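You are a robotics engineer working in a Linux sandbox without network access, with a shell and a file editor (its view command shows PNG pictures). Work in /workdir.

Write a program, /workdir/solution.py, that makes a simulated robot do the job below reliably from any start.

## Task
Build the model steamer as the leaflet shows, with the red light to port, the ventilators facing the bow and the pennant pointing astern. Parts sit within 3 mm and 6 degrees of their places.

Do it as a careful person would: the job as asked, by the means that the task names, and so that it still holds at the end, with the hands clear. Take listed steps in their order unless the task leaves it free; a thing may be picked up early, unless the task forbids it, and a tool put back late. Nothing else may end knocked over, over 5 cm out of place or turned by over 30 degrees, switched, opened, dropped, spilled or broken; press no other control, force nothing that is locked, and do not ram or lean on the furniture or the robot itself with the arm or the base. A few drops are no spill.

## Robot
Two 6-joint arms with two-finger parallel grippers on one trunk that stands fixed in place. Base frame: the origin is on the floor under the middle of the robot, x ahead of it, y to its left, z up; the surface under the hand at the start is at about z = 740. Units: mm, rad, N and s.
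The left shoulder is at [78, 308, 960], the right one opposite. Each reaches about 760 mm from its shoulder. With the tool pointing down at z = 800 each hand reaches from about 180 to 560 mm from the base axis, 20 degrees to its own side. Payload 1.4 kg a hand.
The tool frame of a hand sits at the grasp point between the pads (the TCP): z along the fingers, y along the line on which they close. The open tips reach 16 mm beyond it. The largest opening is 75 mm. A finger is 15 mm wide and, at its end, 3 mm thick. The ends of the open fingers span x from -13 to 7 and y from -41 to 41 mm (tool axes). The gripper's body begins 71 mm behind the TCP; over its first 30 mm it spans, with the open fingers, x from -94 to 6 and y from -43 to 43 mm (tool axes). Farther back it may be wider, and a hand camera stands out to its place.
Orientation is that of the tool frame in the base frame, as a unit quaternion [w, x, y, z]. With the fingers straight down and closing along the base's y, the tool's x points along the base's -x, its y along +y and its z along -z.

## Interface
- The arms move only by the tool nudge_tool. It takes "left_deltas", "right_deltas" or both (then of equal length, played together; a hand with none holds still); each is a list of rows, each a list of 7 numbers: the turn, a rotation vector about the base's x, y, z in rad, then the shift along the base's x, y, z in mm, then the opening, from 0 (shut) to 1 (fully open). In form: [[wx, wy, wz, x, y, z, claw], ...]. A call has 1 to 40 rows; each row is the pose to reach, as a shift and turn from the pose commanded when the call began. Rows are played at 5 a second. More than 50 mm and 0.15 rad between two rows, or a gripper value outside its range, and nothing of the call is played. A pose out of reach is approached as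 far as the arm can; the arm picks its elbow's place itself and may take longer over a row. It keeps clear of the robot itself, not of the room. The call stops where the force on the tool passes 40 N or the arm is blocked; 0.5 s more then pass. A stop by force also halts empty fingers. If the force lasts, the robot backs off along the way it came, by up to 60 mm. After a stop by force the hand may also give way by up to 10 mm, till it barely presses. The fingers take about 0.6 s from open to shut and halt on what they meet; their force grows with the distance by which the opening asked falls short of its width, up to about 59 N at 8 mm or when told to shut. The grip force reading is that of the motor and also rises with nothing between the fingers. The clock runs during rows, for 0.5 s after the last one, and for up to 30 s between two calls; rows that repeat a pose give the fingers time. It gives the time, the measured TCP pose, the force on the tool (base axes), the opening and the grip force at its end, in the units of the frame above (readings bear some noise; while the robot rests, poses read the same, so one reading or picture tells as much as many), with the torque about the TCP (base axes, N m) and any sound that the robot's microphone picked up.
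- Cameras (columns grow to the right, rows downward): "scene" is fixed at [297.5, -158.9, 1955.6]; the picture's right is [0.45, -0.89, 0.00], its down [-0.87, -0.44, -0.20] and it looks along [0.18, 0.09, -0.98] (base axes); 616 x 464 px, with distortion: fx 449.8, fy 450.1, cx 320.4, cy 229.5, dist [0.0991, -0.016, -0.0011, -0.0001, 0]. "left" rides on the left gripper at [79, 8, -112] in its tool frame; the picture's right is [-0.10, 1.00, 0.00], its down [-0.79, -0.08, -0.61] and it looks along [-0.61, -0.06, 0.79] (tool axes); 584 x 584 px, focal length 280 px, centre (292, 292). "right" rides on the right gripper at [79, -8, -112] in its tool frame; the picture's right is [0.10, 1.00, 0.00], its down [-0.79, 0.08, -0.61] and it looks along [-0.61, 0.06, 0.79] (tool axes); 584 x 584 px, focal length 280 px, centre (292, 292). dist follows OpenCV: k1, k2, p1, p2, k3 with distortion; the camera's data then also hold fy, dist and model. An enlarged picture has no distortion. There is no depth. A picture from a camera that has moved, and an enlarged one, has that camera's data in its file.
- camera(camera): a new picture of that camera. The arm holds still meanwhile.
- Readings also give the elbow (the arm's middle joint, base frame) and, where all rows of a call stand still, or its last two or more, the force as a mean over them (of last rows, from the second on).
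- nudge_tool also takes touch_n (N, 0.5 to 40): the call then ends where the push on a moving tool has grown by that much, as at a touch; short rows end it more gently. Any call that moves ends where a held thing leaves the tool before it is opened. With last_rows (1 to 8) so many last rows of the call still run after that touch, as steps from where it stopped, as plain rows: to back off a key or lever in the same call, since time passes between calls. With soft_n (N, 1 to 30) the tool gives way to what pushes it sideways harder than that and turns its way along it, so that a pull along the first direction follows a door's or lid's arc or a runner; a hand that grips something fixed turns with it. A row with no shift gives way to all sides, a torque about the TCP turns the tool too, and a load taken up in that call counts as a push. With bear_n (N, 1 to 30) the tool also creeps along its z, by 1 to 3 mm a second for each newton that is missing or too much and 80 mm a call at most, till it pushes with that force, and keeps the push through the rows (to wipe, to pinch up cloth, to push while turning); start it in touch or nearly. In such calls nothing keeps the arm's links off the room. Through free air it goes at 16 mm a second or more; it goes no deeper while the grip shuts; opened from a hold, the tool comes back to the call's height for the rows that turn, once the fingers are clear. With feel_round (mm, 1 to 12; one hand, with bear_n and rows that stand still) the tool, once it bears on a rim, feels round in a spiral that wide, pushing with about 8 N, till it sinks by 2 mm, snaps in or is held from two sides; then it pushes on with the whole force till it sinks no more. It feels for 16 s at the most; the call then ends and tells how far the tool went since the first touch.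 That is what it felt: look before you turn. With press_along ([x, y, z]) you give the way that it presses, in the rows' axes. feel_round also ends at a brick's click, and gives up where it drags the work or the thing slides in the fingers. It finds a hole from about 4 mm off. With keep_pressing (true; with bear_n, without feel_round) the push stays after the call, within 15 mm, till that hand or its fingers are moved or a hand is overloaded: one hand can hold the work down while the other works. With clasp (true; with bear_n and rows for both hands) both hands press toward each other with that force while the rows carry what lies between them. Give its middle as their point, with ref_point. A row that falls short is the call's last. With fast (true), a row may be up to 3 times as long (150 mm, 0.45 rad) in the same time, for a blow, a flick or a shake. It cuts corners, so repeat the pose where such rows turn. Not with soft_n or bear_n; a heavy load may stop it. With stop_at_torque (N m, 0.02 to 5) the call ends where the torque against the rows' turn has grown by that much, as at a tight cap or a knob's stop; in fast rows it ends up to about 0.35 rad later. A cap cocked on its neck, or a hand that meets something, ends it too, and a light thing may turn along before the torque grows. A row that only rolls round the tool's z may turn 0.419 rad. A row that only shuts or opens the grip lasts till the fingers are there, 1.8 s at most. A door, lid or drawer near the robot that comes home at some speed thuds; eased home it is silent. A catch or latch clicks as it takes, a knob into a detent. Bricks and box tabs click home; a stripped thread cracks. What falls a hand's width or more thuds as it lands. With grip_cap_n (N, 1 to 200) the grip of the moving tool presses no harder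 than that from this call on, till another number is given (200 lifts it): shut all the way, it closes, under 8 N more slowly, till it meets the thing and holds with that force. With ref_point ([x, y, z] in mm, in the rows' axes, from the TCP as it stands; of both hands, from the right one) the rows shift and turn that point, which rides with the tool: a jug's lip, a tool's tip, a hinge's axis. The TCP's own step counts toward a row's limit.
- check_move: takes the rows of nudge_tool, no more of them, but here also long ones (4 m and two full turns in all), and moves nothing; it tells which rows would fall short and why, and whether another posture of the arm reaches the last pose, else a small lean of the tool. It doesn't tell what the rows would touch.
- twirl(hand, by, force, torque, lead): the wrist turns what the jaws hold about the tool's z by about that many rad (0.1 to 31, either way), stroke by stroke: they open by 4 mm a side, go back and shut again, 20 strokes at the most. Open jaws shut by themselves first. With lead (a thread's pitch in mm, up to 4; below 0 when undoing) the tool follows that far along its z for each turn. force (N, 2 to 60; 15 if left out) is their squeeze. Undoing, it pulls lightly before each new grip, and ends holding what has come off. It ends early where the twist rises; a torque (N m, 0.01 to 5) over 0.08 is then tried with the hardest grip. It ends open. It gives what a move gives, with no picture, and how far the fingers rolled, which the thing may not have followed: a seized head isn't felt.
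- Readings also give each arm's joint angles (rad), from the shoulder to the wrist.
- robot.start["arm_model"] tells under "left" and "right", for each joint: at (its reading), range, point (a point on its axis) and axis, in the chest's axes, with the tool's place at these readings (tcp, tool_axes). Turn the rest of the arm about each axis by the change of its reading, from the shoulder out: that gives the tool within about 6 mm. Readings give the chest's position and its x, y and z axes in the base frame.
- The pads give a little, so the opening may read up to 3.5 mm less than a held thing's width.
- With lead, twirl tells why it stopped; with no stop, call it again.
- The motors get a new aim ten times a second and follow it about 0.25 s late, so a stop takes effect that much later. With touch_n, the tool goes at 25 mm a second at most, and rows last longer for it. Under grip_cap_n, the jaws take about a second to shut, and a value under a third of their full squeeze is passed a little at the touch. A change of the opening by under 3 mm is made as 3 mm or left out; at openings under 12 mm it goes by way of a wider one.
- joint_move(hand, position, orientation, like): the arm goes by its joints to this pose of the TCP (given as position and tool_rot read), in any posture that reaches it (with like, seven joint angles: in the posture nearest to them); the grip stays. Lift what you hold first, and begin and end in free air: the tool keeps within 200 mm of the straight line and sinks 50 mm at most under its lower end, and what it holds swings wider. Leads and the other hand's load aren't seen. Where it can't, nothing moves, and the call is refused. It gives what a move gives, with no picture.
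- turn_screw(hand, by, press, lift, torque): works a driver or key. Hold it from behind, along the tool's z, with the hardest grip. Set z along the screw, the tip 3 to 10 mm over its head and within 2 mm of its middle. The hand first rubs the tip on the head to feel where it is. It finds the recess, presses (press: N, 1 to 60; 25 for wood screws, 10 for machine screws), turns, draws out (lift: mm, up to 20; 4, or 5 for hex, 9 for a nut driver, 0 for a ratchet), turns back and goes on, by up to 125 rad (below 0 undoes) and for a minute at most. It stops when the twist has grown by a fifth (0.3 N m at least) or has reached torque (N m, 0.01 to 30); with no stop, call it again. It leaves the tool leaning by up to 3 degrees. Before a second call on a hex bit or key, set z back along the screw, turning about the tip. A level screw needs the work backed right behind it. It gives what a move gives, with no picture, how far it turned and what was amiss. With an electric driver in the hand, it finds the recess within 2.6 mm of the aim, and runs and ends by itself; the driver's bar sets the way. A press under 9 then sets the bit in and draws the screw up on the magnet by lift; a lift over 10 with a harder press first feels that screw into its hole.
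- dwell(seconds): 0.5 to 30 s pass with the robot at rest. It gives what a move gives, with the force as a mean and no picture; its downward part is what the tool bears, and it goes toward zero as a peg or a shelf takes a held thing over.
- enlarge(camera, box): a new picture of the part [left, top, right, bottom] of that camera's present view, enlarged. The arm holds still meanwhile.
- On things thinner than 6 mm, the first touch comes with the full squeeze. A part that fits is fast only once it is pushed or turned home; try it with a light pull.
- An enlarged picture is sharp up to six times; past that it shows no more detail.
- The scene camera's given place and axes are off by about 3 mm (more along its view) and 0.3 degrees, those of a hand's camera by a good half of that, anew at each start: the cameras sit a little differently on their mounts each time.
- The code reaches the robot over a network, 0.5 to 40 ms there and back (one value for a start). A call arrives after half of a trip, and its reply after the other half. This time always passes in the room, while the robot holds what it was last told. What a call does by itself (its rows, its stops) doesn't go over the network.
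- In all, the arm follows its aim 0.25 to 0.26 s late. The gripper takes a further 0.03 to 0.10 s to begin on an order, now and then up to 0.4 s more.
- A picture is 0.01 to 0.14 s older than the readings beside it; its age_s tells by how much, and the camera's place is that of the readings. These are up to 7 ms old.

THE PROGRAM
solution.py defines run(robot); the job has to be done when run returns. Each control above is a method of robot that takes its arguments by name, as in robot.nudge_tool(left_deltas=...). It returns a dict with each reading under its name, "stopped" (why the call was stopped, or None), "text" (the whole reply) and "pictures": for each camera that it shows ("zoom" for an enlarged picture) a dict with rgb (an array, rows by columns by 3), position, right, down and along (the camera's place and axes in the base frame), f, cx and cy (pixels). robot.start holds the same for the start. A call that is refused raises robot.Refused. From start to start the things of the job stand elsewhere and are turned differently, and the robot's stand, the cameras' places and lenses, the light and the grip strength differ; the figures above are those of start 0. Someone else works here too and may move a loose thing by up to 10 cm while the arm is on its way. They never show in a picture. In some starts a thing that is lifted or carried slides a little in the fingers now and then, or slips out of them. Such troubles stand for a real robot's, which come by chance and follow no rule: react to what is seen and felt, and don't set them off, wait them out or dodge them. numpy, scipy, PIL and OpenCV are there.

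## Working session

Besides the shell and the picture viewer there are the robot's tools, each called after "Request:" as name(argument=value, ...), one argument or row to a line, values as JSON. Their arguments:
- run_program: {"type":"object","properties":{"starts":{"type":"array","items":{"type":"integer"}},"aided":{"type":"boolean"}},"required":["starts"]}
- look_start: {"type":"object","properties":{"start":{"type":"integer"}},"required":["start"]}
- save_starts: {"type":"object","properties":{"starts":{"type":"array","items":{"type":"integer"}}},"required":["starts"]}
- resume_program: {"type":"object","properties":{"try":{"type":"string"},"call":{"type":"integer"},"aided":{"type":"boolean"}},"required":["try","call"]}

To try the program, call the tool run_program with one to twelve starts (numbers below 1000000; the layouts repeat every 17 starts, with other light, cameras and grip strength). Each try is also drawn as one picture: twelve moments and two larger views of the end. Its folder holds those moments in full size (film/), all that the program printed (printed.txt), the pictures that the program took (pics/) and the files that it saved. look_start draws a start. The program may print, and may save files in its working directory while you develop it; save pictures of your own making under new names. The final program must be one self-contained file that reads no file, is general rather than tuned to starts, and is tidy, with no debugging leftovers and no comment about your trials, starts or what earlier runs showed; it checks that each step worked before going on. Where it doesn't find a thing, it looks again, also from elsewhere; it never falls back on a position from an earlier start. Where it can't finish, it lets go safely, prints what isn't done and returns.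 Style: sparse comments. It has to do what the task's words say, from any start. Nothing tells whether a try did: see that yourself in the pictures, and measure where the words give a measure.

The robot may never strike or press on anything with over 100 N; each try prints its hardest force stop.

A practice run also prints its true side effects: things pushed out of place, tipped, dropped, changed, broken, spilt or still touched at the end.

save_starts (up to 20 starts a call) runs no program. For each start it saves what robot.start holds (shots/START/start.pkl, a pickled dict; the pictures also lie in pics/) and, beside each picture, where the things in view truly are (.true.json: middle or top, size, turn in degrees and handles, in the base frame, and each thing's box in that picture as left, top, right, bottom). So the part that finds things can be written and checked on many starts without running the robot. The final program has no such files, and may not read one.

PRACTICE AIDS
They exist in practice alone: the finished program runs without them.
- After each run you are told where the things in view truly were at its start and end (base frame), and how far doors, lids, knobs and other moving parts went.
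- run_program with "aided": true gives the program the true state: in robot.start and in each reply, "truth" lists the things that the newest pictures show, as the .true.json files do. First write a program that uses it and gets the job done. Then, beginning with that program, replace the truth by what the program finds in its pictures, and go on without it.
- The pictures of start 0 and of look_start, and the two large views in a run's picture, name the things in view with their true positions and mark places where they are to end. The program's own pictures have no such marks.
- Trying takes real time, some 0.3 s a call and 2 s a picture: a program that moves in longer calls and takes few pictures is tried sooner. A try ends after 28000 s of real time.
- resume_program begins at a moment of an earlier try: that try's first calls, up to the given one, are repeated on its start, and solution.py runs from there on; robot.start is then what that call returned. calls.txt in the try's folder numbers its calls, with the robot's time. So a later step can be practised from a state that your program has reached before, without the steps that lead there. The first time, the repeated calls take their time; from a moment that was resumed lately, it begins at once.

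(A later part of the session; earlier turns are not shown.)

```bash
cd /workdir && cat src/d_see.py src/e_arm.py
```

```text
# ---------------------------------------------------------------- fitting shapes to pictures


def camera_pose(data):
    u, _, v = np.linalg.svd(np.array([data['right'], data['down'], data['along']], float).T)
    return pose(data['position'], u @ v)


class Picture:
    """One picture; T is where its camera is believed to be."""

    def __init__(self, data):
        self.T = camera_pose(data)
        self.f, self.c = float(data['f']), np.array([data['cx'], data['cy']], float) - 0.5
        rgb = np.ascontiguousarray(data['rgb'][..., :3])
        if np.any(data.get('dist', 0)):
            K = np.array([[self.f, 0, self.c[0]], [0, data.get('fy', self.f), self.c[1]], [0, 0, 1]])
            plain = K.copy()
            plain[1, 1] = self.f
            rgb = cv2.undistort(rgb, K, np.array(data['dist'], float), None, plain)
        self.rgb = cv2.GaussianBlur(rgb.astype(np.uint8), (0, 0), 0.7)
        self.size = np.array(rgb.shape[1::-1])
        self.blurs, self.hand = {1: self.rgb}, []

    def blurred(self, stride):
        if stride not in self.blurs:
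            self.blurs[stride] = cv2.GaussianBlur(self.rgb, (0, 0), 0.7 * stride)
        return self.blurs[stride]

    def fingers(self):
        """The hands in a hand camera's picture, as bodies."""
        return [(shape, self.T @ T, margin) for shape, T, margin in self.hand]

    def project(self, P):
        Q = (np.asarray(P, float) - self.T[:3, 3]) @ self.T[:3, :3]
        depth = np.maximum(Q[..., 2:], 1e-3)
        return Q[..., :2] / depth * self.f + self.c, depth[..., 0]

    def inside(self, uv, border=3):
        return ((uv >= border) & (uv <= self.size - 1 - border)).all(-1)

    def rays(self, uv):
        uv = np.asarray(uv, float)
        return np.concatenate([(uv - self.c) / self.f, np.ones(uv.shape[:-1] + (1,))], -1) @ self.T[:3, :3].T

    def on_level(self, uv, z):
        d = self.rays(uv)
        return self.T[:3, 3] + d * (z - self.T[2, 3]) / np.minimum(d[..., 2:], -1e-6)

    def sample(self, uv, image=None):
        uv = np.asarray(uv, np.float32)
        flat = uv.reshape(len(uv), -1, 2)
        image = self.rgb if image is None else image
        out = cv2.remap(image, flat[..., 0], flat[..., 1], cv2.INTER_LINEAR, borderMode=cv2.BORDER_REPLICATE)
        return out.reshape(uv.shape[:-1] + image.shape[2:]).astype(np.float32)


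def unhidden(eye, P, bodies):
    """Bodies are (shape, pose, margin)."""
    seen = np.ones(len(P), bool)
    for shape, T, margin in bodies:
        i = np.flatnonzero(seen)
        if len(i):
            back = inv(T)
            seen[i] = ~shape.hides(apply(back, eye), apply(back, P[i]), margin)
    return seen


def outline(pic, shape, T, blockers=(), spacing=3.0, most=500):
    """The shape's edge samples that show in a picture: index, point, pixel, normal in the picture, depth."""
    eye = pic.T[:3, 3]
    sight = apply(inv(T), eye) - shape.edge
    reach = norm(sight, axis=1)
    a, b = (sight * shape.n1).sum(1) / reach, (sight * shape.n2).sum(1) / reach
    i = np.flatnonzero(((a > 0) != (b > 0)) | (shape.crease & (np.minimum(a, b) > 0.1)))
    P = apply(T, shape.edge[i])
    uv, depth = pic.project(P)
    run = pic.project(P + 0.1 * shape.along[i] @ T[:3, :3].T)[0] - uv
    scale = norm(run, axis=1) + 1e-9
    keep = pic.inside(uv) & (depth > 30)
    wanted = scale * 10 * shape.length[i] / spacing
    wanted *= min(1.0, most / max(np.minimum(wanted, 1)[keep].sum(), 1))
    keep = np.flatnonzero(keep & (i / len(shape.edge) < wanted))
    keep = keep[unhidden(eye, P[keep], [(shape, T, 0.0), *pic.fingers(), *blockers])]
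    normal = run[keep][:, ::-1] * (1, -1) / scale[keep, None]
    return i[keep], P[keep], uv[keep], normal, depth[keep]


def find_edges(pic, uv, normal, reach, stride):
    """How far along each normal the likeliest edge lies, and how clear it is (0 to 1)."""
    r = int(math.ceil(reach)) + 2
    steps = np.arange(-r, r + 1.0)
    normal, side = normal * stride, normal[:, ::-1] * (stride, -stride)
    grid = (uv[:, None, None] + steps[:, None, None] * normal[:, None, None]
            + np.array([-1.5, 0, 1.5])[:, None] * side[:, None, None])
    line = pic.sample(grid, pic.blurred(stride)).mean(2)
    level = (line[:, 2:] + line[:, :-2]).mean(2) / 2
    slope = norm(line[:, 2:] - line[:, :-2], axis=2) / np.sqrt(level + 30)
    left, mid, right = slope[:, :-2], slope[:, 1:-1], slope[:, 2:]
    clear = np.clip((mid - 0.35) / 1.3, 0, 1) * ((mid >= left) & (mid > right))
    k = (clear * mid ** 0.3 * np.exp(-0.5 * (steps[2:-2] / (0.6 * reach)) ** 2)).argmax(1)
    n = np.arange(len(uv))
    left, mid, right = left[n, k], mid[n, k], right[n, k]
    between = np.clip(0.5 * (left - right) / np.minimum(left - 2 * mid + right, -1e-6), -1, 1)
    return (steps[2:-2][k] + between) * stride, clear[n, k]


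def edge_gradient(pic, uv, normal, depth):
    """Pixels along the normal for each mm that a point moves."""
    g = np.c_[normal * pic.f, -(normal * (uv - pic.c)).sum(1)] / depth[:, None]
    return g @ pic.T[:3, :3].T


ONE_PART = dict(most=250, finest=0.6, trust=600.0)


class Fit:
    def __init__(self, move, info, support, count):
        self.move, self.info, self.support, self.count = move, info, support, count


def align(pics, bodies, pivot, prior, blockers=(), reach=3.0, start=None, most=400, finest=0.0, trust=3000.0):
    """The common motion about a pivot that lays the bodies' (shape, pose) edges on those of the pictures.

    Edges are sought within reach (mm) at first, then ever closer. Together they weigh no more than trust (1/mm^2).
    """
    x = np.zeros(6) if start is None else np.array(start, float)
    info, support, count = np.zeros((6, 6)), 0.0, 0
    scales = [pic.f / norm(pivot - pic.T[:3, 3]) for pic in pics]
    finest = max(finest, 2 / max(scales), 0.3)
    reach = max(reach, finest)
    for reach in [*np.geomspace(reach, finest, 1 + math.ceil(math.log(reach / finest, 1.6))), finest]:
        move = twist(x, pivot)
        moved = [(shape, move @ T, 0.0) for shape, T in bodies]
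        rows = []
        for pic, scale in zip(pics, scales):
            stride = 2 ** max(0, math.ceil(math.log2(reach * scale / 9)))
            pixels = max(2.0, reach * scale / stride)
            for k, (shape, T, _) in enumerate(moved):
                _, P, uv, normal, depth = outline(pic, shape, T, [*moved[:k], *moved[k + 1:], *blockers], most=most)
                if len(P):
                    off, clear = find_edges(pic, uv, normal, pixels, stride)
                    g = edge_gradient(pic, uv, normal, depth)
                    noise = np.hypot((0.15 + 0.12 * pixels) * stride, 0.06 * pic.f / depth)
                    rows.append(np.c_[np.cross(P - pivot - x[3:], g), g, off, clear, noise])
        if not rows:
            return Fit(move, info, 0.0, 0)
        rows = np.vstack(rows)
        J, off, clear, noise = rows[:, :6], rows[:, 6], rows[:, 7], rows[:, 8]
        step = np.zeros(6)
        for width in (4.0, 3.0, 2.0, 1.5, 1.5):
            w = 0.25 * clear / noise ** 2 / (1 + ((off - J @ step) / (width * noise)) ** 2) ** 2
            w *= min(1.0, trust / (w @ (J[:, 3:] ** 2).sum(1) + 1e-9))
            info = J.T @ (J * w[:, None])
            step = np.linalg.solve(info + prior, J.T @ (w * off) - prior @ x)
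        x = np.r_[rotvec(rotmat(step[:3]) @ rotmat(x[:3])), x[3:] + step[3:]]
        support = float((clear * np.exp(-0.5 * ((off - J @ step) / (1.5 * noise)) ** 2)).mean())
        count = len(off)
    return Fit(twist(x, pivot), info, support, count)


def spread(turn, shift, R=np.eye(3)):
    """The weight of a belief with these deviations (degrees, mm) along the axes R."""
    W = np.zeros((6, 6))
    W[:3, :3] = R @ np.diag(1 / (np.broadcast_to(turn, 3) * DEG) ** 2) @ R.T
    W[3:, 3:] = R @ np.diag(1 / np.broadcast_to(shift, 3).astype(float) ** 2) @ R.T
    return W


def edge_maps(pic, slack):
    """For eight directions of the normal: how much of such an edge lies within slack pixels."""
    gx, gy = (cv2.Sobel(pic.rgb, cv2.CV_32F, *d, scale=0.25) for d in ((1, 0), (0, 1)))
    xx, yy, xy = (gx * gx).sum(2), (gy * gy).sum(2), (gx * gy).sum(2)
    clear = np.clip((np.sqrt((xx + yy) / (pic.rgb.mean(2, np.float32) + 30)) - 0.5) / 1.8, 0, 1)
    angle = np.arctan2(2 * xy, xx - yy)
    disc = cv2.getStructuringElement(cv2.MORPH_ELLIPSE, (slack | 1, slack | 1))
    maps = []
    for k in range(8):
        m = clear * np.clip((np.cos(angle - k * math.pi / 4) - 0.55) / 0.35, 0, 1)
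        m = cv2.GaussianBlur(cv2.dilate(m, disc), (0, 0), 0.4 * slack)
        maps.append(m - 0.6 * cv2.blur(m, (10 * slack + 1,) * 2))
    return np.array(maps)


def direction_bins(normal):
    return np.round(np.arctan2(normal[:, 1], normal[:, 0]) / (math.pi / 8)).astype(int) % 8


def best_turns(pic, bodies, pivot, blockers, span, keep=4):
    """Turns of the bodies about a pivot, within span degrees, that match the picture best."""
    found = [outline(pic, s, T, [*[(*b, 0.0) for b in bodies if b[1] is not T], *blockers], 6.0, 200) for s, T in bodies]
    P, bins = np.vstack([f[1] for f in found]), direction_bins(np.vstack([f[3] for f in found]))
    if len(P) < 20:
        return [np.zeros(3)]
    steps = np.linspace(-span, span, 15) * DEG
    turns = np.array(list(itertools.product(steps, repeat=3)))
    maps = edge_maps(pic, 5)
    scores = []
    for some in np.array_split(turns, 15):
        uv = pic.project((P - pivot) @ Rotation.from_rotvec(some).as_matrix().transpose(0, 2, 1) + pivot)[0]
        u, v = np.clip(uv + 0.5, 0, pic.size - 1).astype(int).transpose(2, 0, 1)
        scores.append((maps[bins, v, u] * pic.inside(uv)).sum(1))
    best = []
    for i in np.argsort(-np.concatenate(scores))[:300]:
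        if len(best) < keep and all(norm(turns[i] - t) > 2.5 * DEG for t in best):
            best.append(turns[i])
    return best


# ---------------------------------------------------------------- the arms

LOWEST = np.array([-140, -80, 27, -86, -86, -116]) * DEG
HIGHEST = np.array([140, 112, 154, 86, 86, 116]) * DEG
FRICTION = np.array([0.28, 0.95, 0.5, 0.5, 0.5, 0.4]) * DEG
SCATTER = np.array([0.13, 0.2, 0.25, 0.17, 0.13, 0.1]) * DEG
BACKLASH = 0.125 * DEG
STIFFNESS = np.array([80, 80, 80, 10, 10, 10]) * 1000.0
WRIST_TO_TCP = np.array([44.0, 0.0, 166.35])
FOREARM, CRANK = math.hypot(60, 245), math.atan2(60, 245)
OPEN = 75.0


def chain(q):
    """The tool's pose, and a point and the axis of each joint, seen from the arm's foot."""
    A = rz(q[0])
    shoulder = 20 * A[:, 0]
    elbow = shoulder + A @ ry(q[1]) @ (0, 0, 264)
    wrist = elbow + A @ ry(q[1] + q[2]) @ (-60, 0, 245)
    link = A @ ry(q[1] + q[2] + q[3])
    knuckle = wrist + 74 * link[:, 2]
    R = link @ rx(q[4]) @ rz(q[5])
    return (pose(knuckle + R @ WRIST_TO_TCP, R), np.array([np.zeros(3), shoulder, elbow, wrist, knuckle, knuckle]),
            np.array([UP, A[:, 1], A[:, 1], A[:, 1], link[:, 0], R[:, 2]]))


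def unchain(T):
    """Joint angles for an array of tool poses; nan where the arm is too short."""
    R = T[..., :3, :3]
    w = T[..., :3, 3] - R @ WRIST_TO_TCP
    swing = np.arctan2(w[..., 1], w[..., 0])
    c, s = np.cos(swing)[..., None], np.sin(swing)[..., None]
    out, across = c * R[..., 0, :] + s * R[..., 1, :], c * R[..., 1, :] - s * R[..., 0, :]
    pitch = np.arctan2(out[..., 2], R[..., 2, 2]) % (2 * math.pi)
    x, z = np.hypot(w[..., 0], w[..., 1]) - 20 - 74 * np.sin(pitch), w[..., 2] - 74 * np.cos(pitch)
    with np.errstate(invalid='ignore'):
        bend = np.arccos((x * x + z * z - 264 ** 2 - FOREARM ** 2) / (2 * 264 * FOREARM))
    lift = np.arctan2(x, z) - np.arctan2(FOREARM * np.sin(bend), 264 + FOREARM * np.cos(bend))
    return np.stack([swing, lift, bend + CRANK, pitch - lift - bend - CRANK,
                     -np.arcsin(np.clip(across[..., 2], -1, 1)), np.arctan2(across[..., 0], across[..., 1])], -1)


def leeway(q):
    """Degrees to the nearest joint limit."""
    return np.nan_to_num(np.minimum(q - LOWEST, HIGHEST - q).min(-1) / DEG, nan=-99.0)


def weight_torques(q):
    upper, fore, hand = np.sin(q[..., 1]), np.sin(q[..., 1] + q[..., 2] - CRANK), np.sin(q[..., 1:4].sum(-1))
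    return np.stack([8.2 * upper + 4.7 * fore + 1.5 * hand, 4.7 * fore + 1.5 * hand, 1.5 * hand], -1)


def tool(p, yaw=0.0, tilt=0.0):
    return pose(p, rz(yaw) @ ry(math.pi - tilt))


class Trouble(Exception):
    """A step went wrong; the job looks again and goes on from what it sees."""


class Arm:
    """One arm. It learns from its pictures how far the real hand is from where the motors say."""

    FOOT, JOINTS, SAG, MOUNT, PLAY, SLACK = (slice(a, b) for a, b in ((0, 6), (6, 12), (12, 15), (15, 21), (21, 27), (27, 30)))
    DOUBT = np.r_[[0.6 * DEG] * 3, 10, 10, 8, np.array([1, 1, 1.2, 3.5, 3, 3.5]) * DEG, np.array([0.03, 0.07, 0.25]) * DEG,
                  [0.2 * DEG] * 3, [1.7] * 3, np.array([0.13, 0.06, 0.06, 0.1, 0.13, 0.1]) * DEG, [0.35] * 3]

    def __init__(self, robot, hand, gripper):
        self.robot, self.hand, self.gripper, self.side = robot, hand, gripper, 1.0 if hand == 'left' else -1.0
        self.foot = pose((60, 300 * self.side, 960))
        self.error, self.cov = np.zeros(30), np.diag(self.DOUBT ** 2)
        self.error[self.SAG] = np.array([0.05, 0.1, 0.65]) * DEG
        self.q, self.lost, self.bias, self.mate = None, 0.0, np.zeros(6), None
        self.read(robot.start)
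        first = robot.start['pictures'][hand]
        self.mount = inv(self.foot @ chain(self.q)[0]) @ camera_pose(first)
        self.f, self.size = first['f'], len(first['rgb'])
        self.aim, self.claw, self.squeeze, self.fingers_found = self.q.copy(), 1.0, 200, False
        self.held, self.grasp, self.grip, self.grip_doubt, self.in_step = None, None, None, None, False

    def read(self, reply):
        j, s = reply[self.hand + '_joint angles'], -self.side
        q = np.array([s * j[0], j[1], j[3], j[4], s * (j[5] - math.pi / 2), s * j[6]])
        w, *xyz = reply[self.hand + '_tool_rot']
        told = pose(reply[self.hand + '_position'], Rotation.from_quat([*xyz, w]).as_matrix())
        self.width = float(reply[self.hand + '_grip_width'])
        T, points, axes = chain(q)
        J, W = np.c_[axes, np.cross(axes, T[:3, 3] - points)].T, spread(0.05, 0.08)
        q = q + np.linalg.solve(J.T @ W @ J + np.eye(6) / (0.04 * DEG) ** 2, J.T @ W @ gap(self.foot @ T, told))
        if self.q is not None:
            moved = np.abs(q - self.q)
            self.lost = np.clip(self.lost - 0.9 * (q[0] - self.q[0]), -BACKLASH, BACKLASH)
            keep = np.ones(30)
            keep[self.PLAY] = np.exp(-moved / (1.0 * DEG) - moved.max() / (30 * DEG))
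            keep[self.SLACK] = math.exp(-moved.max() / (10 * DEG))
            self.error *= keep
            self.cov = self.cov * np.outer(keep, keep) + np.diag(self.DOUBT ** 2 * (1 - keep ** 2))
        self.q, self.oriented, self.twin = q, False, None

    def onlooker(self):
        """A copy that finds itself in its pictures without teaching the arm; it lasts until the arm moves."""
        if self.twin is None:
            self.twin = copy.copy(self)
            self.twin.error, self.twin.cov = self.error.copy(), self.cov + np.diag(self.DOUBT ** 2) / 36
        return self.twin

    def bent(self, q):
        out = self.error[self.JOINTS] + self.error[self.PLAY] + 0 * q
        out[..., 0] += self.lost
        out[..., 1:4] += weight_torques(q) * self.error[self.SAG]
        return out

    def base(self):
        e = self.error
        return pose(self.foot[:3, 3] + e[3:6] + e[self.SLACK], rotmat(e[:3]))

    def pose(self, q=None):
        q = self.q if q is None else q
        return self.base() @ chain(q + self.bent(q))[0]

    def eye(self):
        e = self.error[self.MOUNT]
        return twist(e, self.mount[:3, 3]) @ self.mount

    def solve(self, T):
        q = unchain(inv(self.base()) @ T)
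        return q - self.bent(q - self.error[self.JOINTS])

    def jacobian(self, point, q=None):
        q = self.q if q is None else q
        base = self.base()
        _, points, axes = chain(q + self.bent(q))
        axes = axes @ base[:3, :3].T
        return np.c_[axes, np.cross(axes, point - apply(base, points))].T

    def limb(self, q):
        """For each row of joint angles, points along the underside of the wrist, its motor and the forearm."""
        q = q + self.bent(q)
        upper, fore, link = (np.stack([np.sin(a), np.cos(a)], -1) for a in (q[:, 1], q[:, 1:3].sum(1) - CRANK, q[:, 1:4].sum(1)))
        wrist = 264 * upper + FOREARM * fore + (20, 0)
        motor = [wrist + 74 * link + k * link[:, ::-1] * (-1, 1) for k in (0, 40, 78)]
        line = np.stack([*motor, wrist + 37 * link, *[wrist - k * fore for k in (0, 35, 70, 110)]], 1)
        c, s = np.cos(q[:, :1]), np.sin(q[:, :1])
        return apply(self.base(), np.concatenate([np.stack([c * line[..., 0] - s * y, s * line[..., 0] + c * y, line[..., 1] - 42], -1)
                                                  for y in (-22, 22)], 1))

    def sensitivity(self, point, with_arm=True):
        """How each unknown error turns the camera about a point and shifts it there."""
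        T, J = self.pose(), self.jacobian(point)
        R, lens = T[:3, :3], apply(T, self.mount[:3, 3])
        H = np.zeros((6, 30))
        H[:3, 15:18], H[3:, 15:18], H[3:, 18:21] = R, np.cross(R.T, point - lens).T, R
        if with_arm:
            H[:3, :3], H[3:, :3] = np.eye(3), np.cross(np.eye(3), point - self.foot[:3, 3]).T
            H[3:, 3:6] = H[3:, self.SLACK] = np.eye(3)
            H[:, self.JOINTS] = H[:, self.PLAY] = J
            H[:, self.SAG] = J[:, 1:4] * weight_torques(self.q)
        return H

    def learn(self, camera, pivot, info, with_arm=True):
        """Takes in where the camera was found, from evidence of that weight about the pivot."""
        H = self.sensitivity(pivot, with_arm)
        S, gain = H @ self.cov @ H.T, self.cov @ H.T
        before = self.pose()
        for _ in range(3):
            now = (self.pose() if with_arm else before) @ self.eye()
            self.error += gain @ np.linalg.solve(S, motion(camera @ inv(now), pivot))
        self.cov -= gain @ np.linalg.solve(info @ S + np.eye(6), info) @ gain.T
        self.cov = (self.cov + self.cov.T) / 2

    def camera(self):
        return self.pose() @ self.eye()

    def doubt(self, pivot, with_arm=True):
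        H = self.sensitivity(pivot, with_arm)
        return H @ self.cov @ H.T

    def play(self, path, opening=None, **options):
        """Commands a row of joint angles after another, with more rows between those that lie too far apart."""
        if opening is not None:
            self.claw = min(1.0, max(0.0, opening / OPEN))
        path = list(path)
        while path:
            origin, last, rows = chain(self.aim)[0], self.aim, [np.zeros(6)]
            while path and len(rows) <= 40 and norm(rows[-1][:3]) < 2:
                row = gap(origin, chain(path[0])[0])
                if max(norm((row - rows[-1])[:3]), norm((row - rows[-1])[3:]) * 0.003, np.abs(path[0] - last).max()) > 0.145:
                    path.insert(0, (last + path[0]) / 2)
                else:
                    rows.append(row)
                    last = path.pop(0)
            reply = self.robot.nudge_tool(**{self.hand + '_deltas': [[*row.tolist(), self.claw] for row in rows[1:]]}, **options)
            self.read(reply)
            self.aim = np.array(last)
            if reply['stopped'] or np.abs(self.q - self.aim).max() > 10 * DEG:
                self.aim, self.in_step = self.q.copy(), False
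                raise Trouble(f"the arm stopped short: {reply['stopped']}")
            if self.held and self.width < 2.5:
                raise Trouble('the part has left the fingers')

    def jump(self, q):
        """Goes to joint angles by an absolute order, which also tells what the arm is aiming at."""
        T = self.foot @ chain(q)[0]
        x, y, z, w = Rotation.from_matrix(T[:3, :3]).as_quat().tolist()
        s = -self.side
        like = [float(a) for a in (s * q[0], q[1], 0, q[2], q[3], s * q[4] + math.pi / 2, s * q[5])]
        with contextlib.suppress(self.robot.Refused):
            self.read(self.robot.joint_move(hand=self.hand, position=T[:3, 3].tolist(), orientation=[w, x, y, z], like=like))
            self.aim, self.in_step = np.array(q), True

    def rows(self, via, step):
        """Splits a path in joint space into rows of about step mm."""
        path, last = [], via[0]
        for q in via[1:]:
            move = gap(chain(last)[0], chain(q)[0])
            n = int(max(norm(move[3:]) / step, norm(move[:3]) / (0.003 * step), np.abs(q - last).max() / (0.003 * step))) + 1
            path += [last + (q - last) * (i + 1) / n for i in range(n)]
            last = q
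        return path

    def leaning(self, via, step):
        """Rows through joint angles that lean into each joint's friction on the way."""
        path = np.array([self.q, *self.rows([self.q, *via], step)])
        lean = FRICTION * np.clip(np.diff(path, axis=0) / (0.04 * DEG), -1, 1)
        return [self.q + lean[0], *(path[1:] + lean)]

    def follow(self, via, step=35.0, opening=None, free=True):
        """Moves through joint angles; in free air it learns how far the joints come to rest from their aim."""
        ahead = self.leaning(via, step)
        self.bias *= math.exp(-norm(via[-1] - self.q) / (40 * DEG))
        self.play([*ahead, ahead[-1], via[-1]] - self.bias, opening)
        miss = (self.q - via[-1]) * free
        self.bias = np.clip(self.bias + 0.7 * (miss - np.clip(miss, -SCATTER / 2, SCATTER / 2)), -1.5 * DEG, 1.5 * DEG)

    def glide(self, T, step=8.0):
        """Moves the tool along a straight line, as far as it reaches."""
        start = self.pose()
        move = gap(start, T)
        n = int(norm(move[3:]) / 10) + 1
        via = self.solve(np.array([twist(move * (i + 1) / n, start[:3, 3]) @ start for i in range(n)]))
        via = list(itertools.takewhile(lambda q: leeway(q) > min(-4, leeway(self.q) - 1), via))
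        if via:
            self.follow(via, step)

    def lowered(self, depth):
        """The joint angles that lower the tool by the shoulder alone; friction holds the other joints where they are."""
        return self.q - np.eye(6)[1] * depth / self.jacobian(self.pose()[:3, 3])[5, 1]

    def press(self, q, point, force, stir):
        """Moves to joint angles, presses down there at a point while stirring sideways (both in N), and eases off."""
        ahead = self.leaning([q], 2.5)
        give = self.jacobian(point, q)[3:].T / STIFFNESS[:, None]
        loads = [-UP * force * k for k in (0, 0.4, 0.8)] + [rz(k * math.pi / 3) @ (stir, 0, -force) for k in range(7)]
        way = [*ahead, *[ahead[-1] + give @ load for load in (*loads, loads[2])], q]
        self.play(way - self.bias)

    def trim(self, offset, T, weight, tries):
        """Brings the frame at offset from the tool to the pose T, by as few joints as will do, until the weighted error is below one."""
        for tried in range(tries):
            now = self.pose() @ offset
            miss, J = weight @ gap(now, T), weight @ self.jacobian(now[:3, 3])
            if norm(miss) < 1 + 0.12 * tried:
                return
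            options = []
            for count in range(1, 7):
                for joints in map(list, itertools.combinations(range(6), count)):
                    A, dq = J[:, joints], np.zeros(6)
                    dq[joints] = np.linalg.solve(A.T @ A + np.eye(count) / (2 * DEG) ** 2, A.T @ miss)
                    scatter = norm(A, axis=0) * np.hypot(SCATTER[joints], 0.15 * dq[joints])
                    blocked = leeway(self.q + dq) < min(0, leeway(self.q))
                    options.append((norm(miss - J @ dq) ** 2 + norm(scatter) ** 2 + 1e3 * blocked, dq))
            dq = min(options, key=lambda option: option[0])[1]
            dq *= min(1, 3 * DEG / np.abs(dq).max())
            dq[0] += (self.lost + math.copysign(BACKLASH, dq[0])) * bool(dq[0])
            self.follow([self.q + dq], 8.0)

    def picture(self, data):
        return self.mount_picture(Picture(data))

    def mount_picture(self, pic):
        pic.T = self.camera()
        mate = inv(pic.T) @ self.mate.pose()
        pic.hand = [*self.gripper.bodies(inv(self.eye()), self.width, 1.2),
                    *self.gripper.bodies(mate, self.mate.width, 1.8)[:2], (self.gripper.body, mate, 4.0)]
        return pic

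    def shoot(self):
        return self.picture(self.robot.camera(camera=self.hand)['pictures'][self.hand])

    def enlarge(self, centre, half):
        half = min(max(half, self.size / 12), self.size / 2)
        centre = np.clip(centre, half, self.size - half)
        box = [int(round(v)) for v in (*(centre - half), *(centre + half))]
        return self.picture(self.robot.enlarge(camera=self.hand, box=box)['pictures']['zoom'])

    def zoom(self, point, radius):
        x, y, depth = apply(inv(self.camera()), point)
        return self.enlarge(self.size / 2 + self.f * np.array([x, y]) / depth, self.f * radius / depth)
```

```bash
cd /workdir && cat src/f_hand.py src/g_site.py src/h_find.py
```

```text
# ---------------------------------------------------------------- the hand, free space and grasps


class Hand:
    """The gripper's shape in tool axes."""

    def __init__(self):
        rings = [[(x, y, z) for x in (front, back) for y in (0, thick)] for z, front, back, thick in
                 ((16, 6.2, -5.3, 2.8), (1.6, 7.2, -18, 4.7), (-13.4, 8.2, -27.3, 6.7), (-40, 11, -44, 14.4))]
        blade = [np.array(a + b) for a, b in zip(rings, rings[1:])]
        root = [(x, y, z) for x, z, thick in ((11, -57, 19.5), (-60, -57, 19.5), (-60, -31, 13)) for y in (0, thick)]
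        solids = [*blade[:2], np.array(rings[2] + root), box(-92, -58, 0, 24, -60, -41)]
        self.fingers, self.blades = ([Shape([(s * (1, side, 1), 'dark') for s in some], step) for side in (1, -1)]
                                     for some, step in ((solids, 1.2), (blade, 0.5)))
        for shape in self.blades:
            shape.length[(np.abs(shape.along[:, 2]) < 0.05) & (shape.edge[:, 2] < 15)] = 0
        palm = [(box(-94, 6, -43, 43, -101, -57), 'dark'), (rod(31, -200, -101, -44, 0, 12), 'dark')]
        self.palm = Shape(palm, 2.5)
        self.body = Shape([*palm, (box(70, 102, -24, 24, -138, -106), 'dark'), (box(-14, 72, -12, 12, -132, -116), 'dark')], 2.5)
        finger = np.vstack([self.fingers[0].points, self.fingers[0].edge, self.fingers[0].skin])
        low = finger[:, 2] > -8
        self.tip = thinned(finger[low], 3.0)
        self.finger = np.vstack([self.tip, thinned(finger[~low], 8.0)])
        self.rest = thinned(np.vstack([self.body.points, self.body.edge, self.body.skin]), 14.0)

    def points(self, width):
        finger = self.finger + (0, width / 2, 0)
        return np.vstack([finger, finger * (1, -1, 1), self.rest])

    def corners(self, width):
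        finger = self.fingers[0].points + (0, width / 2, 0)
        return np.vstack([finger, finger * (1, -1, 1), self.body.points])

    def from_trunk(self, Ts):
        """How far the hand, at each pose, stays ahead of the space that the robot keeps free around itself."""
        return (Ts[:, 0, :3] @ self.body.points.T).min(1) + Ts[:, 0, 3] - 150 + np.maximum(np.abs(Ts[:, 1, 3]) - 420, 0)

    def bodies(self, T, width, margin=0.0):
        fingers = [(f, T @ pose((0, s * width / 2, 0)), margin) for f, s in zip(self.fingers, (1, -1))]
        return [*fingers, (self.palm, T, margin)]

    @staticmethod
    def pad_depth(x, z):
        """How far inside the outline of a finger a point lies."""
        return np.minimum(np.minimum(7.2 - x - 0.07 * z, 16 - z),
                          np.minimum(0.75 * (x + 5.3) - 0.66 * (z - 16), 0.85 * (x + 18) - 0.53 * (z - 1.6)))


class Room:
    """The heights of all that stands on the table, also swollen by several margins."""

    CELL, CORNER, SIZE = 1.5, np.array([60.0, -800.0]), (720, 1066)
    SWELL = (0, 1, 2, 3, 5, 8, 13)

    def __init__(self, bodies, seated=None):
        """Whatever a seated (shape, pose) slides over is left out."""
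        heights = np.full(self.SIZE, MAT_TOP - MAT_THICK, np.float32)
        for shape, T in bodies:
            for points, planes in zip(shape.solids, shape.planes):
                self.add(heights, apply(T, points), planes @ inv(T))
        if seated:
            shape, T = seated
            covered = np.zeros(self.SIZE, np.float32)
            self.add(covered, apply(T, shape.solids[0]), shape.planes[0] @ inv(T))
            heights[covered > 0] = np.minimum(heights[covered > 0], T[2, 3])
        self.heights, self.levels = heights, []
        for more in np.diff((0, *self.SWELL)):
            y, x = np.mgrid[-more:more + 1, -more:more + 1]
            heights = cv2.dilate(heights, (np.hypot(x, y) < more + 0.5).astype(np.uint8))
            self.levels.append(heights.ravel())

    def add(self, heights, points, planes):
        low = np.clip((points[:, :2].min(0) - self.CORNER) / self.CELL - 1, 0, self.SIZE).astype(int)
        high = np.clip((points[:, :2].max(0) - self.CORNER) / self.CELL + 2, 0, self.SIZE).astype(int)
        x, y = (self.CORNER[k] + self.CELL * np.arange(low[k], high[k]) for k in (0, 1))
        top, bottom = np.full((len(x), len(y)), points[:, 2].max()), -np.inf
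        for a, b, c, d in planes:
            z = (0.4 * math.hypot(a, b) - d - a * x[:, None] - b * y) / (c if abs(c) > 1e-4 else 1e-4)
            top, bottom = (np.minimum(top, z), bottom) if c > -1e-4 else (top, np.maximum(bottom, z))
        patch = heights[low[0]:high[0], low[1]:high[1]]
        patch[:] = np.maximum(patch, np.where(top >= bottom, top, 0))

    def cells(self, P):
        i = np.clip((P[..., 0] - self.CORNER[0]) / self.CELL + 0.5, 0, self.SIZE[0] - 1).astype(np.int32)
        j = np.clip((P[..., 1] - self.CORNER[1]) / self.CELL + 0.5, 0, self.SIZE[1] - 1).astype(np.int32)
        return i * self.SIZE[1] + j

    def hit(self, eye, ray, above):
        """Where a ray first comes within a height of what stands below it."""
        P = eye + np.outer(np.arange(40, 1500, 1.5), unit(ray))
        below = P[:, 2] < self.heights.ravel()[self.cells(P)] + above
        return P[below.argmax() if below.any() else -1]

    def above(self, P):
        """For each set of points, their least height above whatever stands near them."""
        return (P[..., 2] - self.levels[-1][self.cells(P)]).min(-1)

    def clearance(self, Ts, points, steep=1.0):
        """The free margin around points carried at each pose, up to 19.5 mm; room beneath counts steep times."""
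        out = np.empty(len(Ts))
        points = points.astype(np.float32)
        for first in range(0, len(Ts), 200):
            T = Ts[first:first + 200].astype(np.float32)
            P = points @ T[:, :3, :3].transpose(0, 2, 1) + T[:, None, :3, 3]
            cells = self.cells(P)
            out[first:first + 200] = np.max([np.minimum(max(n * self.CELL, 0.5), steep * (P[..., 2] - level[cells]).min(1))
                                             for n, level in zip(self.SWELL, self.levels)], 0)
        return out


class Grasps:
    """Ways to pinch a part: the tool's poses in the part's axes, the widths, and a cost for flimsiness."""

    def __init__(self, found):
        self.T, self.width, self.cost = (np.array(column) for column in zip(*found))

    def only(self, chosen):
        return Grasps(zip(self.T[chosen], self.width[chosen], self.cost[chosen]))


def judge_pinch(P, mass_centre, hand, most_skew):
    """The middle, the width and the cost of pinching points P, given in tool axes; None if that is unsound."""
    depth = hand.pad_depth(P[:, 0], P[:, 2])
    inner, near = P[depth > 0.3], P[depth > -2.2]
    if len(inner) < 10:
        return None
    low, high = inner[:, 1].min(), inner[:, 1].max()
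    middle, width = (low + high) / 2, high - low
    beyond = max(low - near[:, 1].min(), near[:, 1].max() - high)
    if beyond > 1.8 or width < 4:
        return None
    one, other = inner[inner[:, 1] < low + 0.5][:, ::2], inner[inner[:, 1] > high - 0.5][:, ::2]
    skew = norm(np.maximum(np.maximum(one.min(0) - other.max(0), other.min(0) - one.max(0)), 0)) / width
    behind = P[P[:, 2] < -36][::3] - (0, middle, 0)
    if skew > most_skew or len(behind) and hand.body.distance(behind, 6.0).min() < 6:
        return None
    patch = norm(one.std(0)) + norm(other.std(0))
    contact = (one.mean(0) + other.mean(0)) / 2
    overhang, margin = norm(contact - mass_centre[::2]), hand.pad_depth(*contact)
    return middle, width, (6 * skew + (3 + overhang / 8) / (1 + patch) + 4 * max(0, 1 - margin / 4.5) + beyond
                           + max(0, width - 60) / 6)


def pinches(kind, hand, turns, anchors, up):
    """For each turn of the hand (with its cost and the skew that it may have): the soundest pinch, and sound ones that keep the hand far off."""
    pad_spots = np.array([(0.5, 0, 12), (-4, 0, 10), (0, 0, 8), (-9, 0, 4), (-1.5, 0, 3), (-4, 0, -2), (2.8, 0, 12), (3, 0, 6)])
    surface = thinned(np.vstack([kind.shape.edge, kind.shape.skin]), max(0.8, kind.shape.radius / 45))
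    found = []
    for R, extra, most_skew in turns:
        turned, sound = surface @ R, []
        for anchor in anchors @ R:
            close = turned[(norm((turned - anchor)[:, ::2], axis=1) < 45) | (turned[:, 2] < anchor[2] - 30)]
            for origin in anchor - pad_spots:
                grasp = judge_pinch(close - origin, kind.mass_centre @ R - origin, hand, most_skew)
                if grasp and grasp[1] < kind.widest:
                    sound.append((pose(R @ (origin + (0, grasp[0], 0)), R), grasp[1], grasp[2] + extra))
        likings = [(0, 0, 0), 0.15 * up, 0.8 * up, 3 * up, -0.3 * R[:, 2], -0.5 * up * np.sign(R[:, 2] @ up)] if sound else []
        found += [sound[i] for i in {np.argmin([cost - T[:3, 3] @ liking for T, _, cost in sound]) for liking in likings}]
    return found


def find_grasps(kind, hand):
    """Pinches across the part's sides."""
    pitches = [*range(-168, -100, 12), *range(-96, 97, 6), *range(108, 181, 12)]
    turns = [(rz(turn * DEG) @ rx(lean * DEG) @ ry(math.pi - pitch * DEG), abs(lean) / 4 + (lean / 14) ** 2, 0.3 if lean else 0.1)
             for turn, lean, pitch in itertools.product(kind.pinch_turns, kind.leans, pitches) if not lean or -40 < pitch < 80]
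    return pinches(kind, hand, turns, kind.pinch_at, UP)


def rough_grasps(kind, hand, T):
    """Level pinches from all sides of a part that has fallen over; it may turn as the fingers shut."""
    turns = [(T[:3, :3].T @ tool((0, 0, 0), yaw * DEG, pitch * DEG)[:3, :3], 4.0, 0.75)
             for yaw in range(0, 360, 10) for pitch in range(-24, 55, 12)]
    return pinches(kind, hand, turns, np.array([kind.mass_centre, kind.shape.centre + 1.2 * T[2, :3]]), T[2, :3])


# ---------------------------------------------------------------- what stands on the table, and moving among it


class Part:
    def __init__(self, name, kind, T):
        self.name, self.kind, self.shape, self.T = name, kind, kind.shape, T
        self.step, self.refusals, self.changes = None, 0, 0

    def middle(self):
        return apply(self.T, self.shape.centre)


class Site:
    """The ship, the parts and the two arms."""

    def __init__(self, robot):
        self.robot, self.hand, self.kinds, self.likes = robot, Hand(), make_kinds(), colour_likes()
        self.slipway, self.belly, self.easel = Shape(slipway(), 1.2), Shape(belly(), 8), Shape(easel(), 20)
        self.unknown = Shape([(box(-600, 600, -300, 300, 0, 85), 'dark'), (box(200, 380, -270, -210, 0, 160), 'dark')], 50)
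        self.ship_parts, self.deck_fittings = Shape(trim(), 8), Shape(slipway()[1:-3] + slipway()[-1:], 8)
        self.arms = [Arm(robot, hand, self.hand) for hand in ('left', 'right')]
        self.arms[0].mate, self.arms[1].mate = self.arms[::-1]
        self.ship, self.parts, self.former, self.surveyed = None, [], [], False
        self.scene, self.surveys, self.mislaid, self.struck, self.pinches = None, 0, [], {}, {}
        self.failed, self.stopovers = {name: [] for name in self.kinds}, dict.fromkeys(self.kinds, 0)
        watch(self)  #D

    def grasps(self, part):
        """The ways to pinch a part; those like ones that have failed cost more."""
        if part.name not in self.pinches:
            self.pinches[part.name] = find_grasps(part.kind, self.hand)
        rough = rough_grasps(part.kind, self.hand, part.T) if part.T[2, 2] < 0.98 and part in self.lying() else []
        grasps = Grasps(self.pinches[part.name] + rough)
        for T in self.failed[part.name]:
            unlike = norm(grasps.T[:, None, :3, :3] - part.kind.same[:, :3, :3] @ T[:3, :3], axis=(2, 3)).min(1)
            grasps.cost += 3 * np.exp(-(unlike / 0.3) ** 2)
        return grasps

    def carrier(self, step):
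        """The shape and the pose of what a step's part sits on."""
        name = LEAFLET[step][1]
        if name is None:
            return self.slipway, self.ship
        return next(((p.shape, p.T) for p in self.parts if p.name == name and p.step is not None), None)

    def seat(self, step):
        _, _, offset, turn, _ = LEAFLET[step]
        return self.carrier(step)[1] @ pose(offset, rz(turn * DEG))

    def sockets(self, name):
        """The pegs and holes that take a part: their poses, their depths and whose they are."""
        family = next((names for names in (RACK_HOLES, ('red light', 'green light')) if name in names), [name])
        taken = [part.step for part in self.parts]
        found = [(self.seat(k), row[4], row[0]) for k, row in enumerate(LEAFLET) if row[0] in family and self.carrier(k) and k not in taken]
        found += [(self.ship @ pose(hole), 20, owner) for owner, hole in RACK_HOLES.items() if owner in family]
        return [(T, lead, owner) for T, lead, owner in found if owner != 'flagstaff' or name == owner]

    def strike_off(self, part):
        """Gives up a part's place; it has to be looked for."""
        self.parts = [p for p in self.parts if p is not part]
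        self.mislaid.append((part.name, part.middle()))
        self.struck.setdefault(part.name, []).append(part.middle())

    def fixtures(self):
        return [(self.slipway, self.ship), *[(p.shape, p.T) for p in self.parts if p.step is not None]]

    def lying(self, but=None):
        held = [arm.held for arm in self.arms]
        return [p for p in self.parts if p is not but and p not in held]

    def room(self, but=None, surveyed=False, step=None):
        if self.ship is None:
            return Room([])
        fast = [self.slipway, self.easel] + [self.unknown] * (not (self.surveyed or surveyed))
        return Room([*[(shape, self.ship) for shape in fast], *[(p.shape, p.T) for p in self.lying(but)]],
                    None if step is None else (but.shape, self.seat(step)))

    def blockers(self, but=(), fixtures=True):
        """All that may hide something from a camera."""
        bodies = [(p.shape, p.T, 0.5) for p in self.lying() if p not in but and (fixtures or p.step is None)]
        bodies += [(self.belly, self.ship, 0.0)] + [(self.slipway, self.ship, -0.3)] * fixtures
        return bodies + [(arm.held.shape, arm.pose() @ arm.grip, 1.0) for arm in self.arms if arm.held and arm.held not in but]

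    def carried(self, arm, width):
        points = self.hand.points(width)
        if arm.held:
            points = np.vstack([points, apply(arm.grip, thinned(arm.held.shape.edge, 6.0))])
        return points

    def way(self, arm, goal, room, points):
        """The shortest way to joint angles that keeps the points clear of everything, and how much room it lacks."""
        def margins(qs):
            Ts = np.array([arm.pose(q) for q in qs])
            return Ts, np.c_[room.clearance(Ts, points), self.hand.from_trunk(Ts) / 4, room.above(arm.limb(qs)) / 4]

        def lack(qs):
            Ts, have = margins(qs)
            gone = norm(Ts[:, None, :3, 3] - ends[:, :3, 3], axis=2)
            return (np.minimum((19, 0, 0), (at_ends - (1.6, 1, 1) + 0.2 * gone[..., None]).min(1)) - have).max(1)
        nodes = np.array([arm.q, goal])
        ends, at_ends = margins(nodes)
        rng = np.random.default_rng(0)
        eased = [shifted(T @ pose((0, 0, -back)), UP * rise) for T in ends for back in (0, 35, 80) for rise in (0, 35, 80, 150)]
        folds = np.array([(0, -7, 0, 0, 0, 0), (0, -18, 0, 0, 0, 0), (0, -24, 20, 0, 0, 0), (0, -40, 25, 0, 0, 0)]) * DEG
        strays = nodes[0] + rng.random((30, 1)) * (goal - arm.q) + rng.normal((0, -25, 0, 0, 0, 0), 18, (30, 6)) * DEG
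        more = np.vstack([arm.solve(np.array(eased)), (nodes[:, None] + folds).reshape(-1, 6), strays])
        more = more[(leeway(more) > 0) & (norm(more[:, None] - nodes, axis=2).min(1) > DEG)]
        nodes = np.vstack([nodes, more[lack(more) < 8]])
        costs, lacks = norm(nodes[:, None] - nodes, axis=2) + 0.05, {}
        while True:
            before, path = dijkstra(costs, False, 1, True)[1], [0]
            while path[-1] != 1:
                path.append(before[path[-1]])
            legs = [(min(leg), max(leg)) for leg in zip(path, path[1:])]
            if all(leg in lacks for leg in legs):
                return nodes[path[1:]], max(lacks[leg] for leg in legs)
            for i, j in set(legs) - set(lacks):
                lacks[i, j] = short = max(0, lack(np.array(arm.rows(nodes[[i, j]], 12.0))).max()) if len(lacks) < 400 else 99
                costs[i, j] = costs[j, i] = costs[i, j] + 0.1 * short + 0.03 * short ** 2

    def travel(self, arm, goal, room, opening=None):
        if np.isnan(goal).any():
            raise Trouble('out of reach')
        if not arm.in_step or np.abs(arm.q - arm.aim).max() > 3 * DEG:
            arm.jump(np.clip(arm.q, LOWEST, HIGHEST))
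        via, lack = self.way(arm, goal, room, self.carried(arm, max(opening or 0, arm.width)))
        note('  travel lack', round(lack, 1), len(via)) if lack > 2 else 0  #D
        if lack > 14:
            raise Trouble('no free way')
        arm.follow(via, opening=opening)

    def park(self, arm, watching=False):
        """Takes an arm out of the way, to where it sees the ship from the side or to where it hides nothing from above."""
        q = np.array((38, 13, 88, 63, 66, 70) if watching else (65, 0, 90, 75, 0, 0)) * DEG
        q[[0, 4, 5]] *= arm.side
        if np.abs(arm.q - q).max() > 5 * DEG:
            self.travel(arm, q, self.room(), None if arm.held else OPEN)

    def viewpoint(self, arm, target, distance, room, tilt=15, turn=0):
        """Joint angles that show the target from about that far, with the tool tilted and turned about so."""
        radial = math.atan2(*(target - arm.foot[:3, 3])[1::-1])
        sight = unit(np.array([-0.2, 0, 1]))
        options = np.array(list(itertools.product((0.7, 0.85, 1, 1.2, 1.4), range(-30, 61, 10), range(-80, 81, 20))))
        Ts = np.array([tool(target, radial + b * DEG, a * DEG) @ pose(-arm.mount[:3, 3] - sight * distance * k)
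                       for k, a, b in options])
        qs = arm.solve(Ts)
        cost = 6 * np.abs(options[:, 0] - 1) + np.abs(options[:, 1] - tilt) / 15 + np.abs(options[:, 2] - turn) / 30
        good = np.flatnonzero((leeway(qs) > 3) & (np.hypot(*(Ts[:, :2, 3] - arm.foot[:2, 3]).T) > 150) & (Ts[:, 0, 3] > 190))
        good = good[room.clearance(Ts[good], self.carried(arm, OPEN)) > 19]
        if not len(good):
            raise Trouble('no place to look from')
        return qs[good[cost[good].argmin()]]


# ---------------------------------------------------------------- finding the ship and the parts


def level(T, z):
    return pose((*T[:2, 3], z), rz(yaw_of(T)))


def find_ship(site, pics):
    """The ship's pose from the green board in pictures of the scene camera, and that camera's true pose."""
    x, y = np.mgrid[100:1100:3.0, -800:800:3.0]
    green = np.zeros(x.shape, np.uint8)
    for pic in pics:
        uv = pic.project(np.dstack([x, y, np.full_like(x, MAT_TOP)]))[0]
        r, g, b = (pic.sample(uv) * pic.inside(uv)[..., None]).transpose(2, 0, 1)
        green |= cv2.morphologyEx(((g > 1.17 * r + 2) & (g > 1.03 * b)).astype(np.uint8), cv2.MORPH_OPEN, np.ones((4, 4)))
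    size = (round((MAT[1] - MAT[0]) / 3), round((MAT[3] - MAT[2]) / 3))
    guesses = []
    for angle in range(0, 180, 2):
        turn = cv2.getRotationMatrix2D((x.shape[1] / 2, x.shape[0] / 2), angle, 1) + [[0, 0, 50], [0, 0, 150]]
        turned = cv2.warpAffine(green.astype(np.float32), turn, (x.shape[1] + 100, x.shape[0] + 300))
        score = sum(cv2.boxFilter(turned, -1, (size[0] + k, size[1] + k), normalize=False) for k in (-6, -3, 0))
        _, most, _, at = cv2.minMaxLoc(score)
        column, row = cv2.invertAffineTransform(turn) @ (*at, 1)
        guesses.append((most, pose((100 + 3 * row, -800 + 3 * column, MAT_TOP), rz((90 - angle) * DEG))))
    middle = max(guesses, key=lambda guess: guess[0])[1]
    fits = []
    for turn, shift in itertools.product((0, math.pi), (0, -15, 15)):
        T = middle @ pose(R=rz(turn)) @ pose((shift, -(MAT[2] + MAT[3]) / 2, 0))
        fit = align(pics, [(site.slipway, T)], T[:3, 3], spread((0.3, 0.3, 3), (15, 15, 5)), [(site.belly, T, 0.0)], 20)
        fits.append((fit.support, fit.move @ T))
    support, seen = max(fits, key=lambda fit: fit[0])
    ship = level(seen, MAT_TOP)
    return ship, ship @ inv(seen) @ pics[0].T, support


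def view_centre(site, pic):
    """The point of the ship or the table that the middle of a picture shows."""
    ray, eye = unit(pic.rays(pic.size * (0.5, 0.35))), pic.T[:3, 3]
    return eye + ray * np.clip((eye[2] - MAT_TOP - 40) / max(-ray[2], 0.1), 100, 500)


def sight(arm, pics, bodies, pivot, own, blockers, reach=3.0, start=None, **care):
    """Fits bodies, themselves doubtful by own, to an arm's pictures."""
    return align(pics, bodies, pivot, np.linalg.inv(arm.doubt(pivot) + own), blockers, reach, start, **care)


def accept(arm, pics, fit, pivot, own):
    """Shares out a fitted motion between the arm's belief and the bodies; gives the bodies' share."""
    doubt, before = arm.doubt(pivot), arm.camera()
    share = doubt @ np.linalg.solve(doubt + own, motion(fit.move, pivot))
    arm.learn(inv(twist(share, pivot)) @ before, pivot, np.linalg.solve(np.eye(6) + fit.info @ own, fit.info))
    for pic in pics:
        arm.mount_picture(pic)
    return arm.camera() @ inv(before) @ fit.move


def vague(turn, shift, R=np.eye(3)):
    return np.linalg.inv(spread(turn, shift, R))


def hunt(arm, pic, bodies, pivot, own, blockers):
    """Fits bodies to a picture from many beginnings."""
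    doubt, wrist, rng = arm.doubt(pivot), apply(arm.pose(), -WRIST_TO_TCP), np.random.default_rng(0)

    def best_of(starts, *others):
        fits = [sight(arm, [pic], bodies, pivot, own, blockers, 14 * norm(pivot - pic.T[:3, 3]) / pic.f, x) for x in starts]
        return max([*fits, *others], key=lambda fit: fit.support * fit.count ** 0.25)
    turns = best_turns(pic, bodies, wrist, blockers, min(12, 2.5 * math.sqrt(np.trace(doubt[:3, :3])) / DEG))
    fit = best_of([None, *[motion(twist(np.r_[w, 0, 0, 0], wrist), pivot) for w in turns]])
    for tries in range(10):
        if fit.support < 0.62 or not tries:
            scatter = np.linalg.solve(np.eye(6) + doubt @ fit.info / 1500, doubt)
            fit = best_of(rng.multivariate_normal(motion(fit.move, pivot), (scatter + scatter.T) / 2, 4), fit)
    return fit


def convincing(fit):
    """The support that a fit needs where it goes against what was believed."""
    return np.interp(fit.count, (300, 1000), (0.55, 0.42))


def orient(site, arm, pics):
    """Tells the arm where it is from the ship in its pictures, the widest first."""
    pivot, own = view_centre(site, pics[0]), vague(0.05, 0.15)
    bodies, blockers = site.fixtures(), site.blockers(fixtures=False)
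    pixel = norm(pivot - pics[0].T[:3, 3]) / pics[0].f

    def fitted(lost):
        fit = (hunt(arm, pics[0], bodies, pivot, own, blockers) if lost
               else sight(arm, pics[:1], bodies, pivot, own, blockers, 12 * pixel))
        fit = sight(arm, pics, bodies, pivot, own, blockers, 3 * pixel, motion(fit.move, pivot))
        x = motion(fit.move, pivot)
        return fit, x @ np.linalg.solve(arm.doubt(pivot) + own, x)
    fit, surprise = fitted(np.trace(arm.doubt(pivot)[:3, :3]) > (1.2 * DEG) ** 2)
    if fit.count > 40 and (fit.support < 0.5 or surprise > 30):
        kept = arm.cov
        arm.cov = kept + np.diag(np.r_[arm.DOUBT[:15] ** 2 / 6, np.zeros(15)])
        again = fitted(True)
        note('  lost?', round(fit.support, 2), round(surprise), round(again[0].support, 2))  #D
        if again[0].support > max(convincing(again[0]), fit.support + (0.06 if surprise < 25 else -0.02)):
            fit, surprise = again
        else:
            arm.cov = kept
    good = fit.count > 40 and fit.support > (0.35 if surprise < 25 else convincing(fit))
    mark('orient', support=fit.support, count=fit.count, surprise=surprise, good=good)  #D
    note('  orient', round(fit.support, 2), fit.count, round(surprise), good) if surprise > 25 or not good and fit.count > 40 else 0  #D
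    if good:
        accept(arm, pics, fit, pivot, own)
    arm.oriented = good


def find_fingers(site, arm, pics):
    """Tells the arm how its camera sits, from the open fingers in its pictures."""
    T = arm.pose()
    bodies = [(blade, T @ pose((-0.9, side * (arm.width / 2 + 0.2), -0.6))) for blade, side in zip(site.hand.blades, (1, -1))]
    prior = np.linalg.inv(arm.doubt(T[:3, 3], False))
    for pic in pics:
        pic.hand = []
    fit = align(pics[:1], bodies, T[:3, 3], prior, reach=4.5)
    fit = align(pics, bodies, T[:3, 3], prior, reach=1.2, start=motion(fit.move, T[:3, 3]))
    if fit.support > 0.3:
        info = np.linalg.solve(np.eye(6) + fit.info @ vague(0.4, 0.3), fit.info)
        arm.learn(inv(fit.move) @ pics[0].T, T[:3, 3], info, False)
    for pic in pics:
        arm.mount_picture(pic)
    note('fingers', arm.hand, round(fit.support, 2), arm.error[arm.MOUNT][3:])  #D
    return fit.support > 0.3
```

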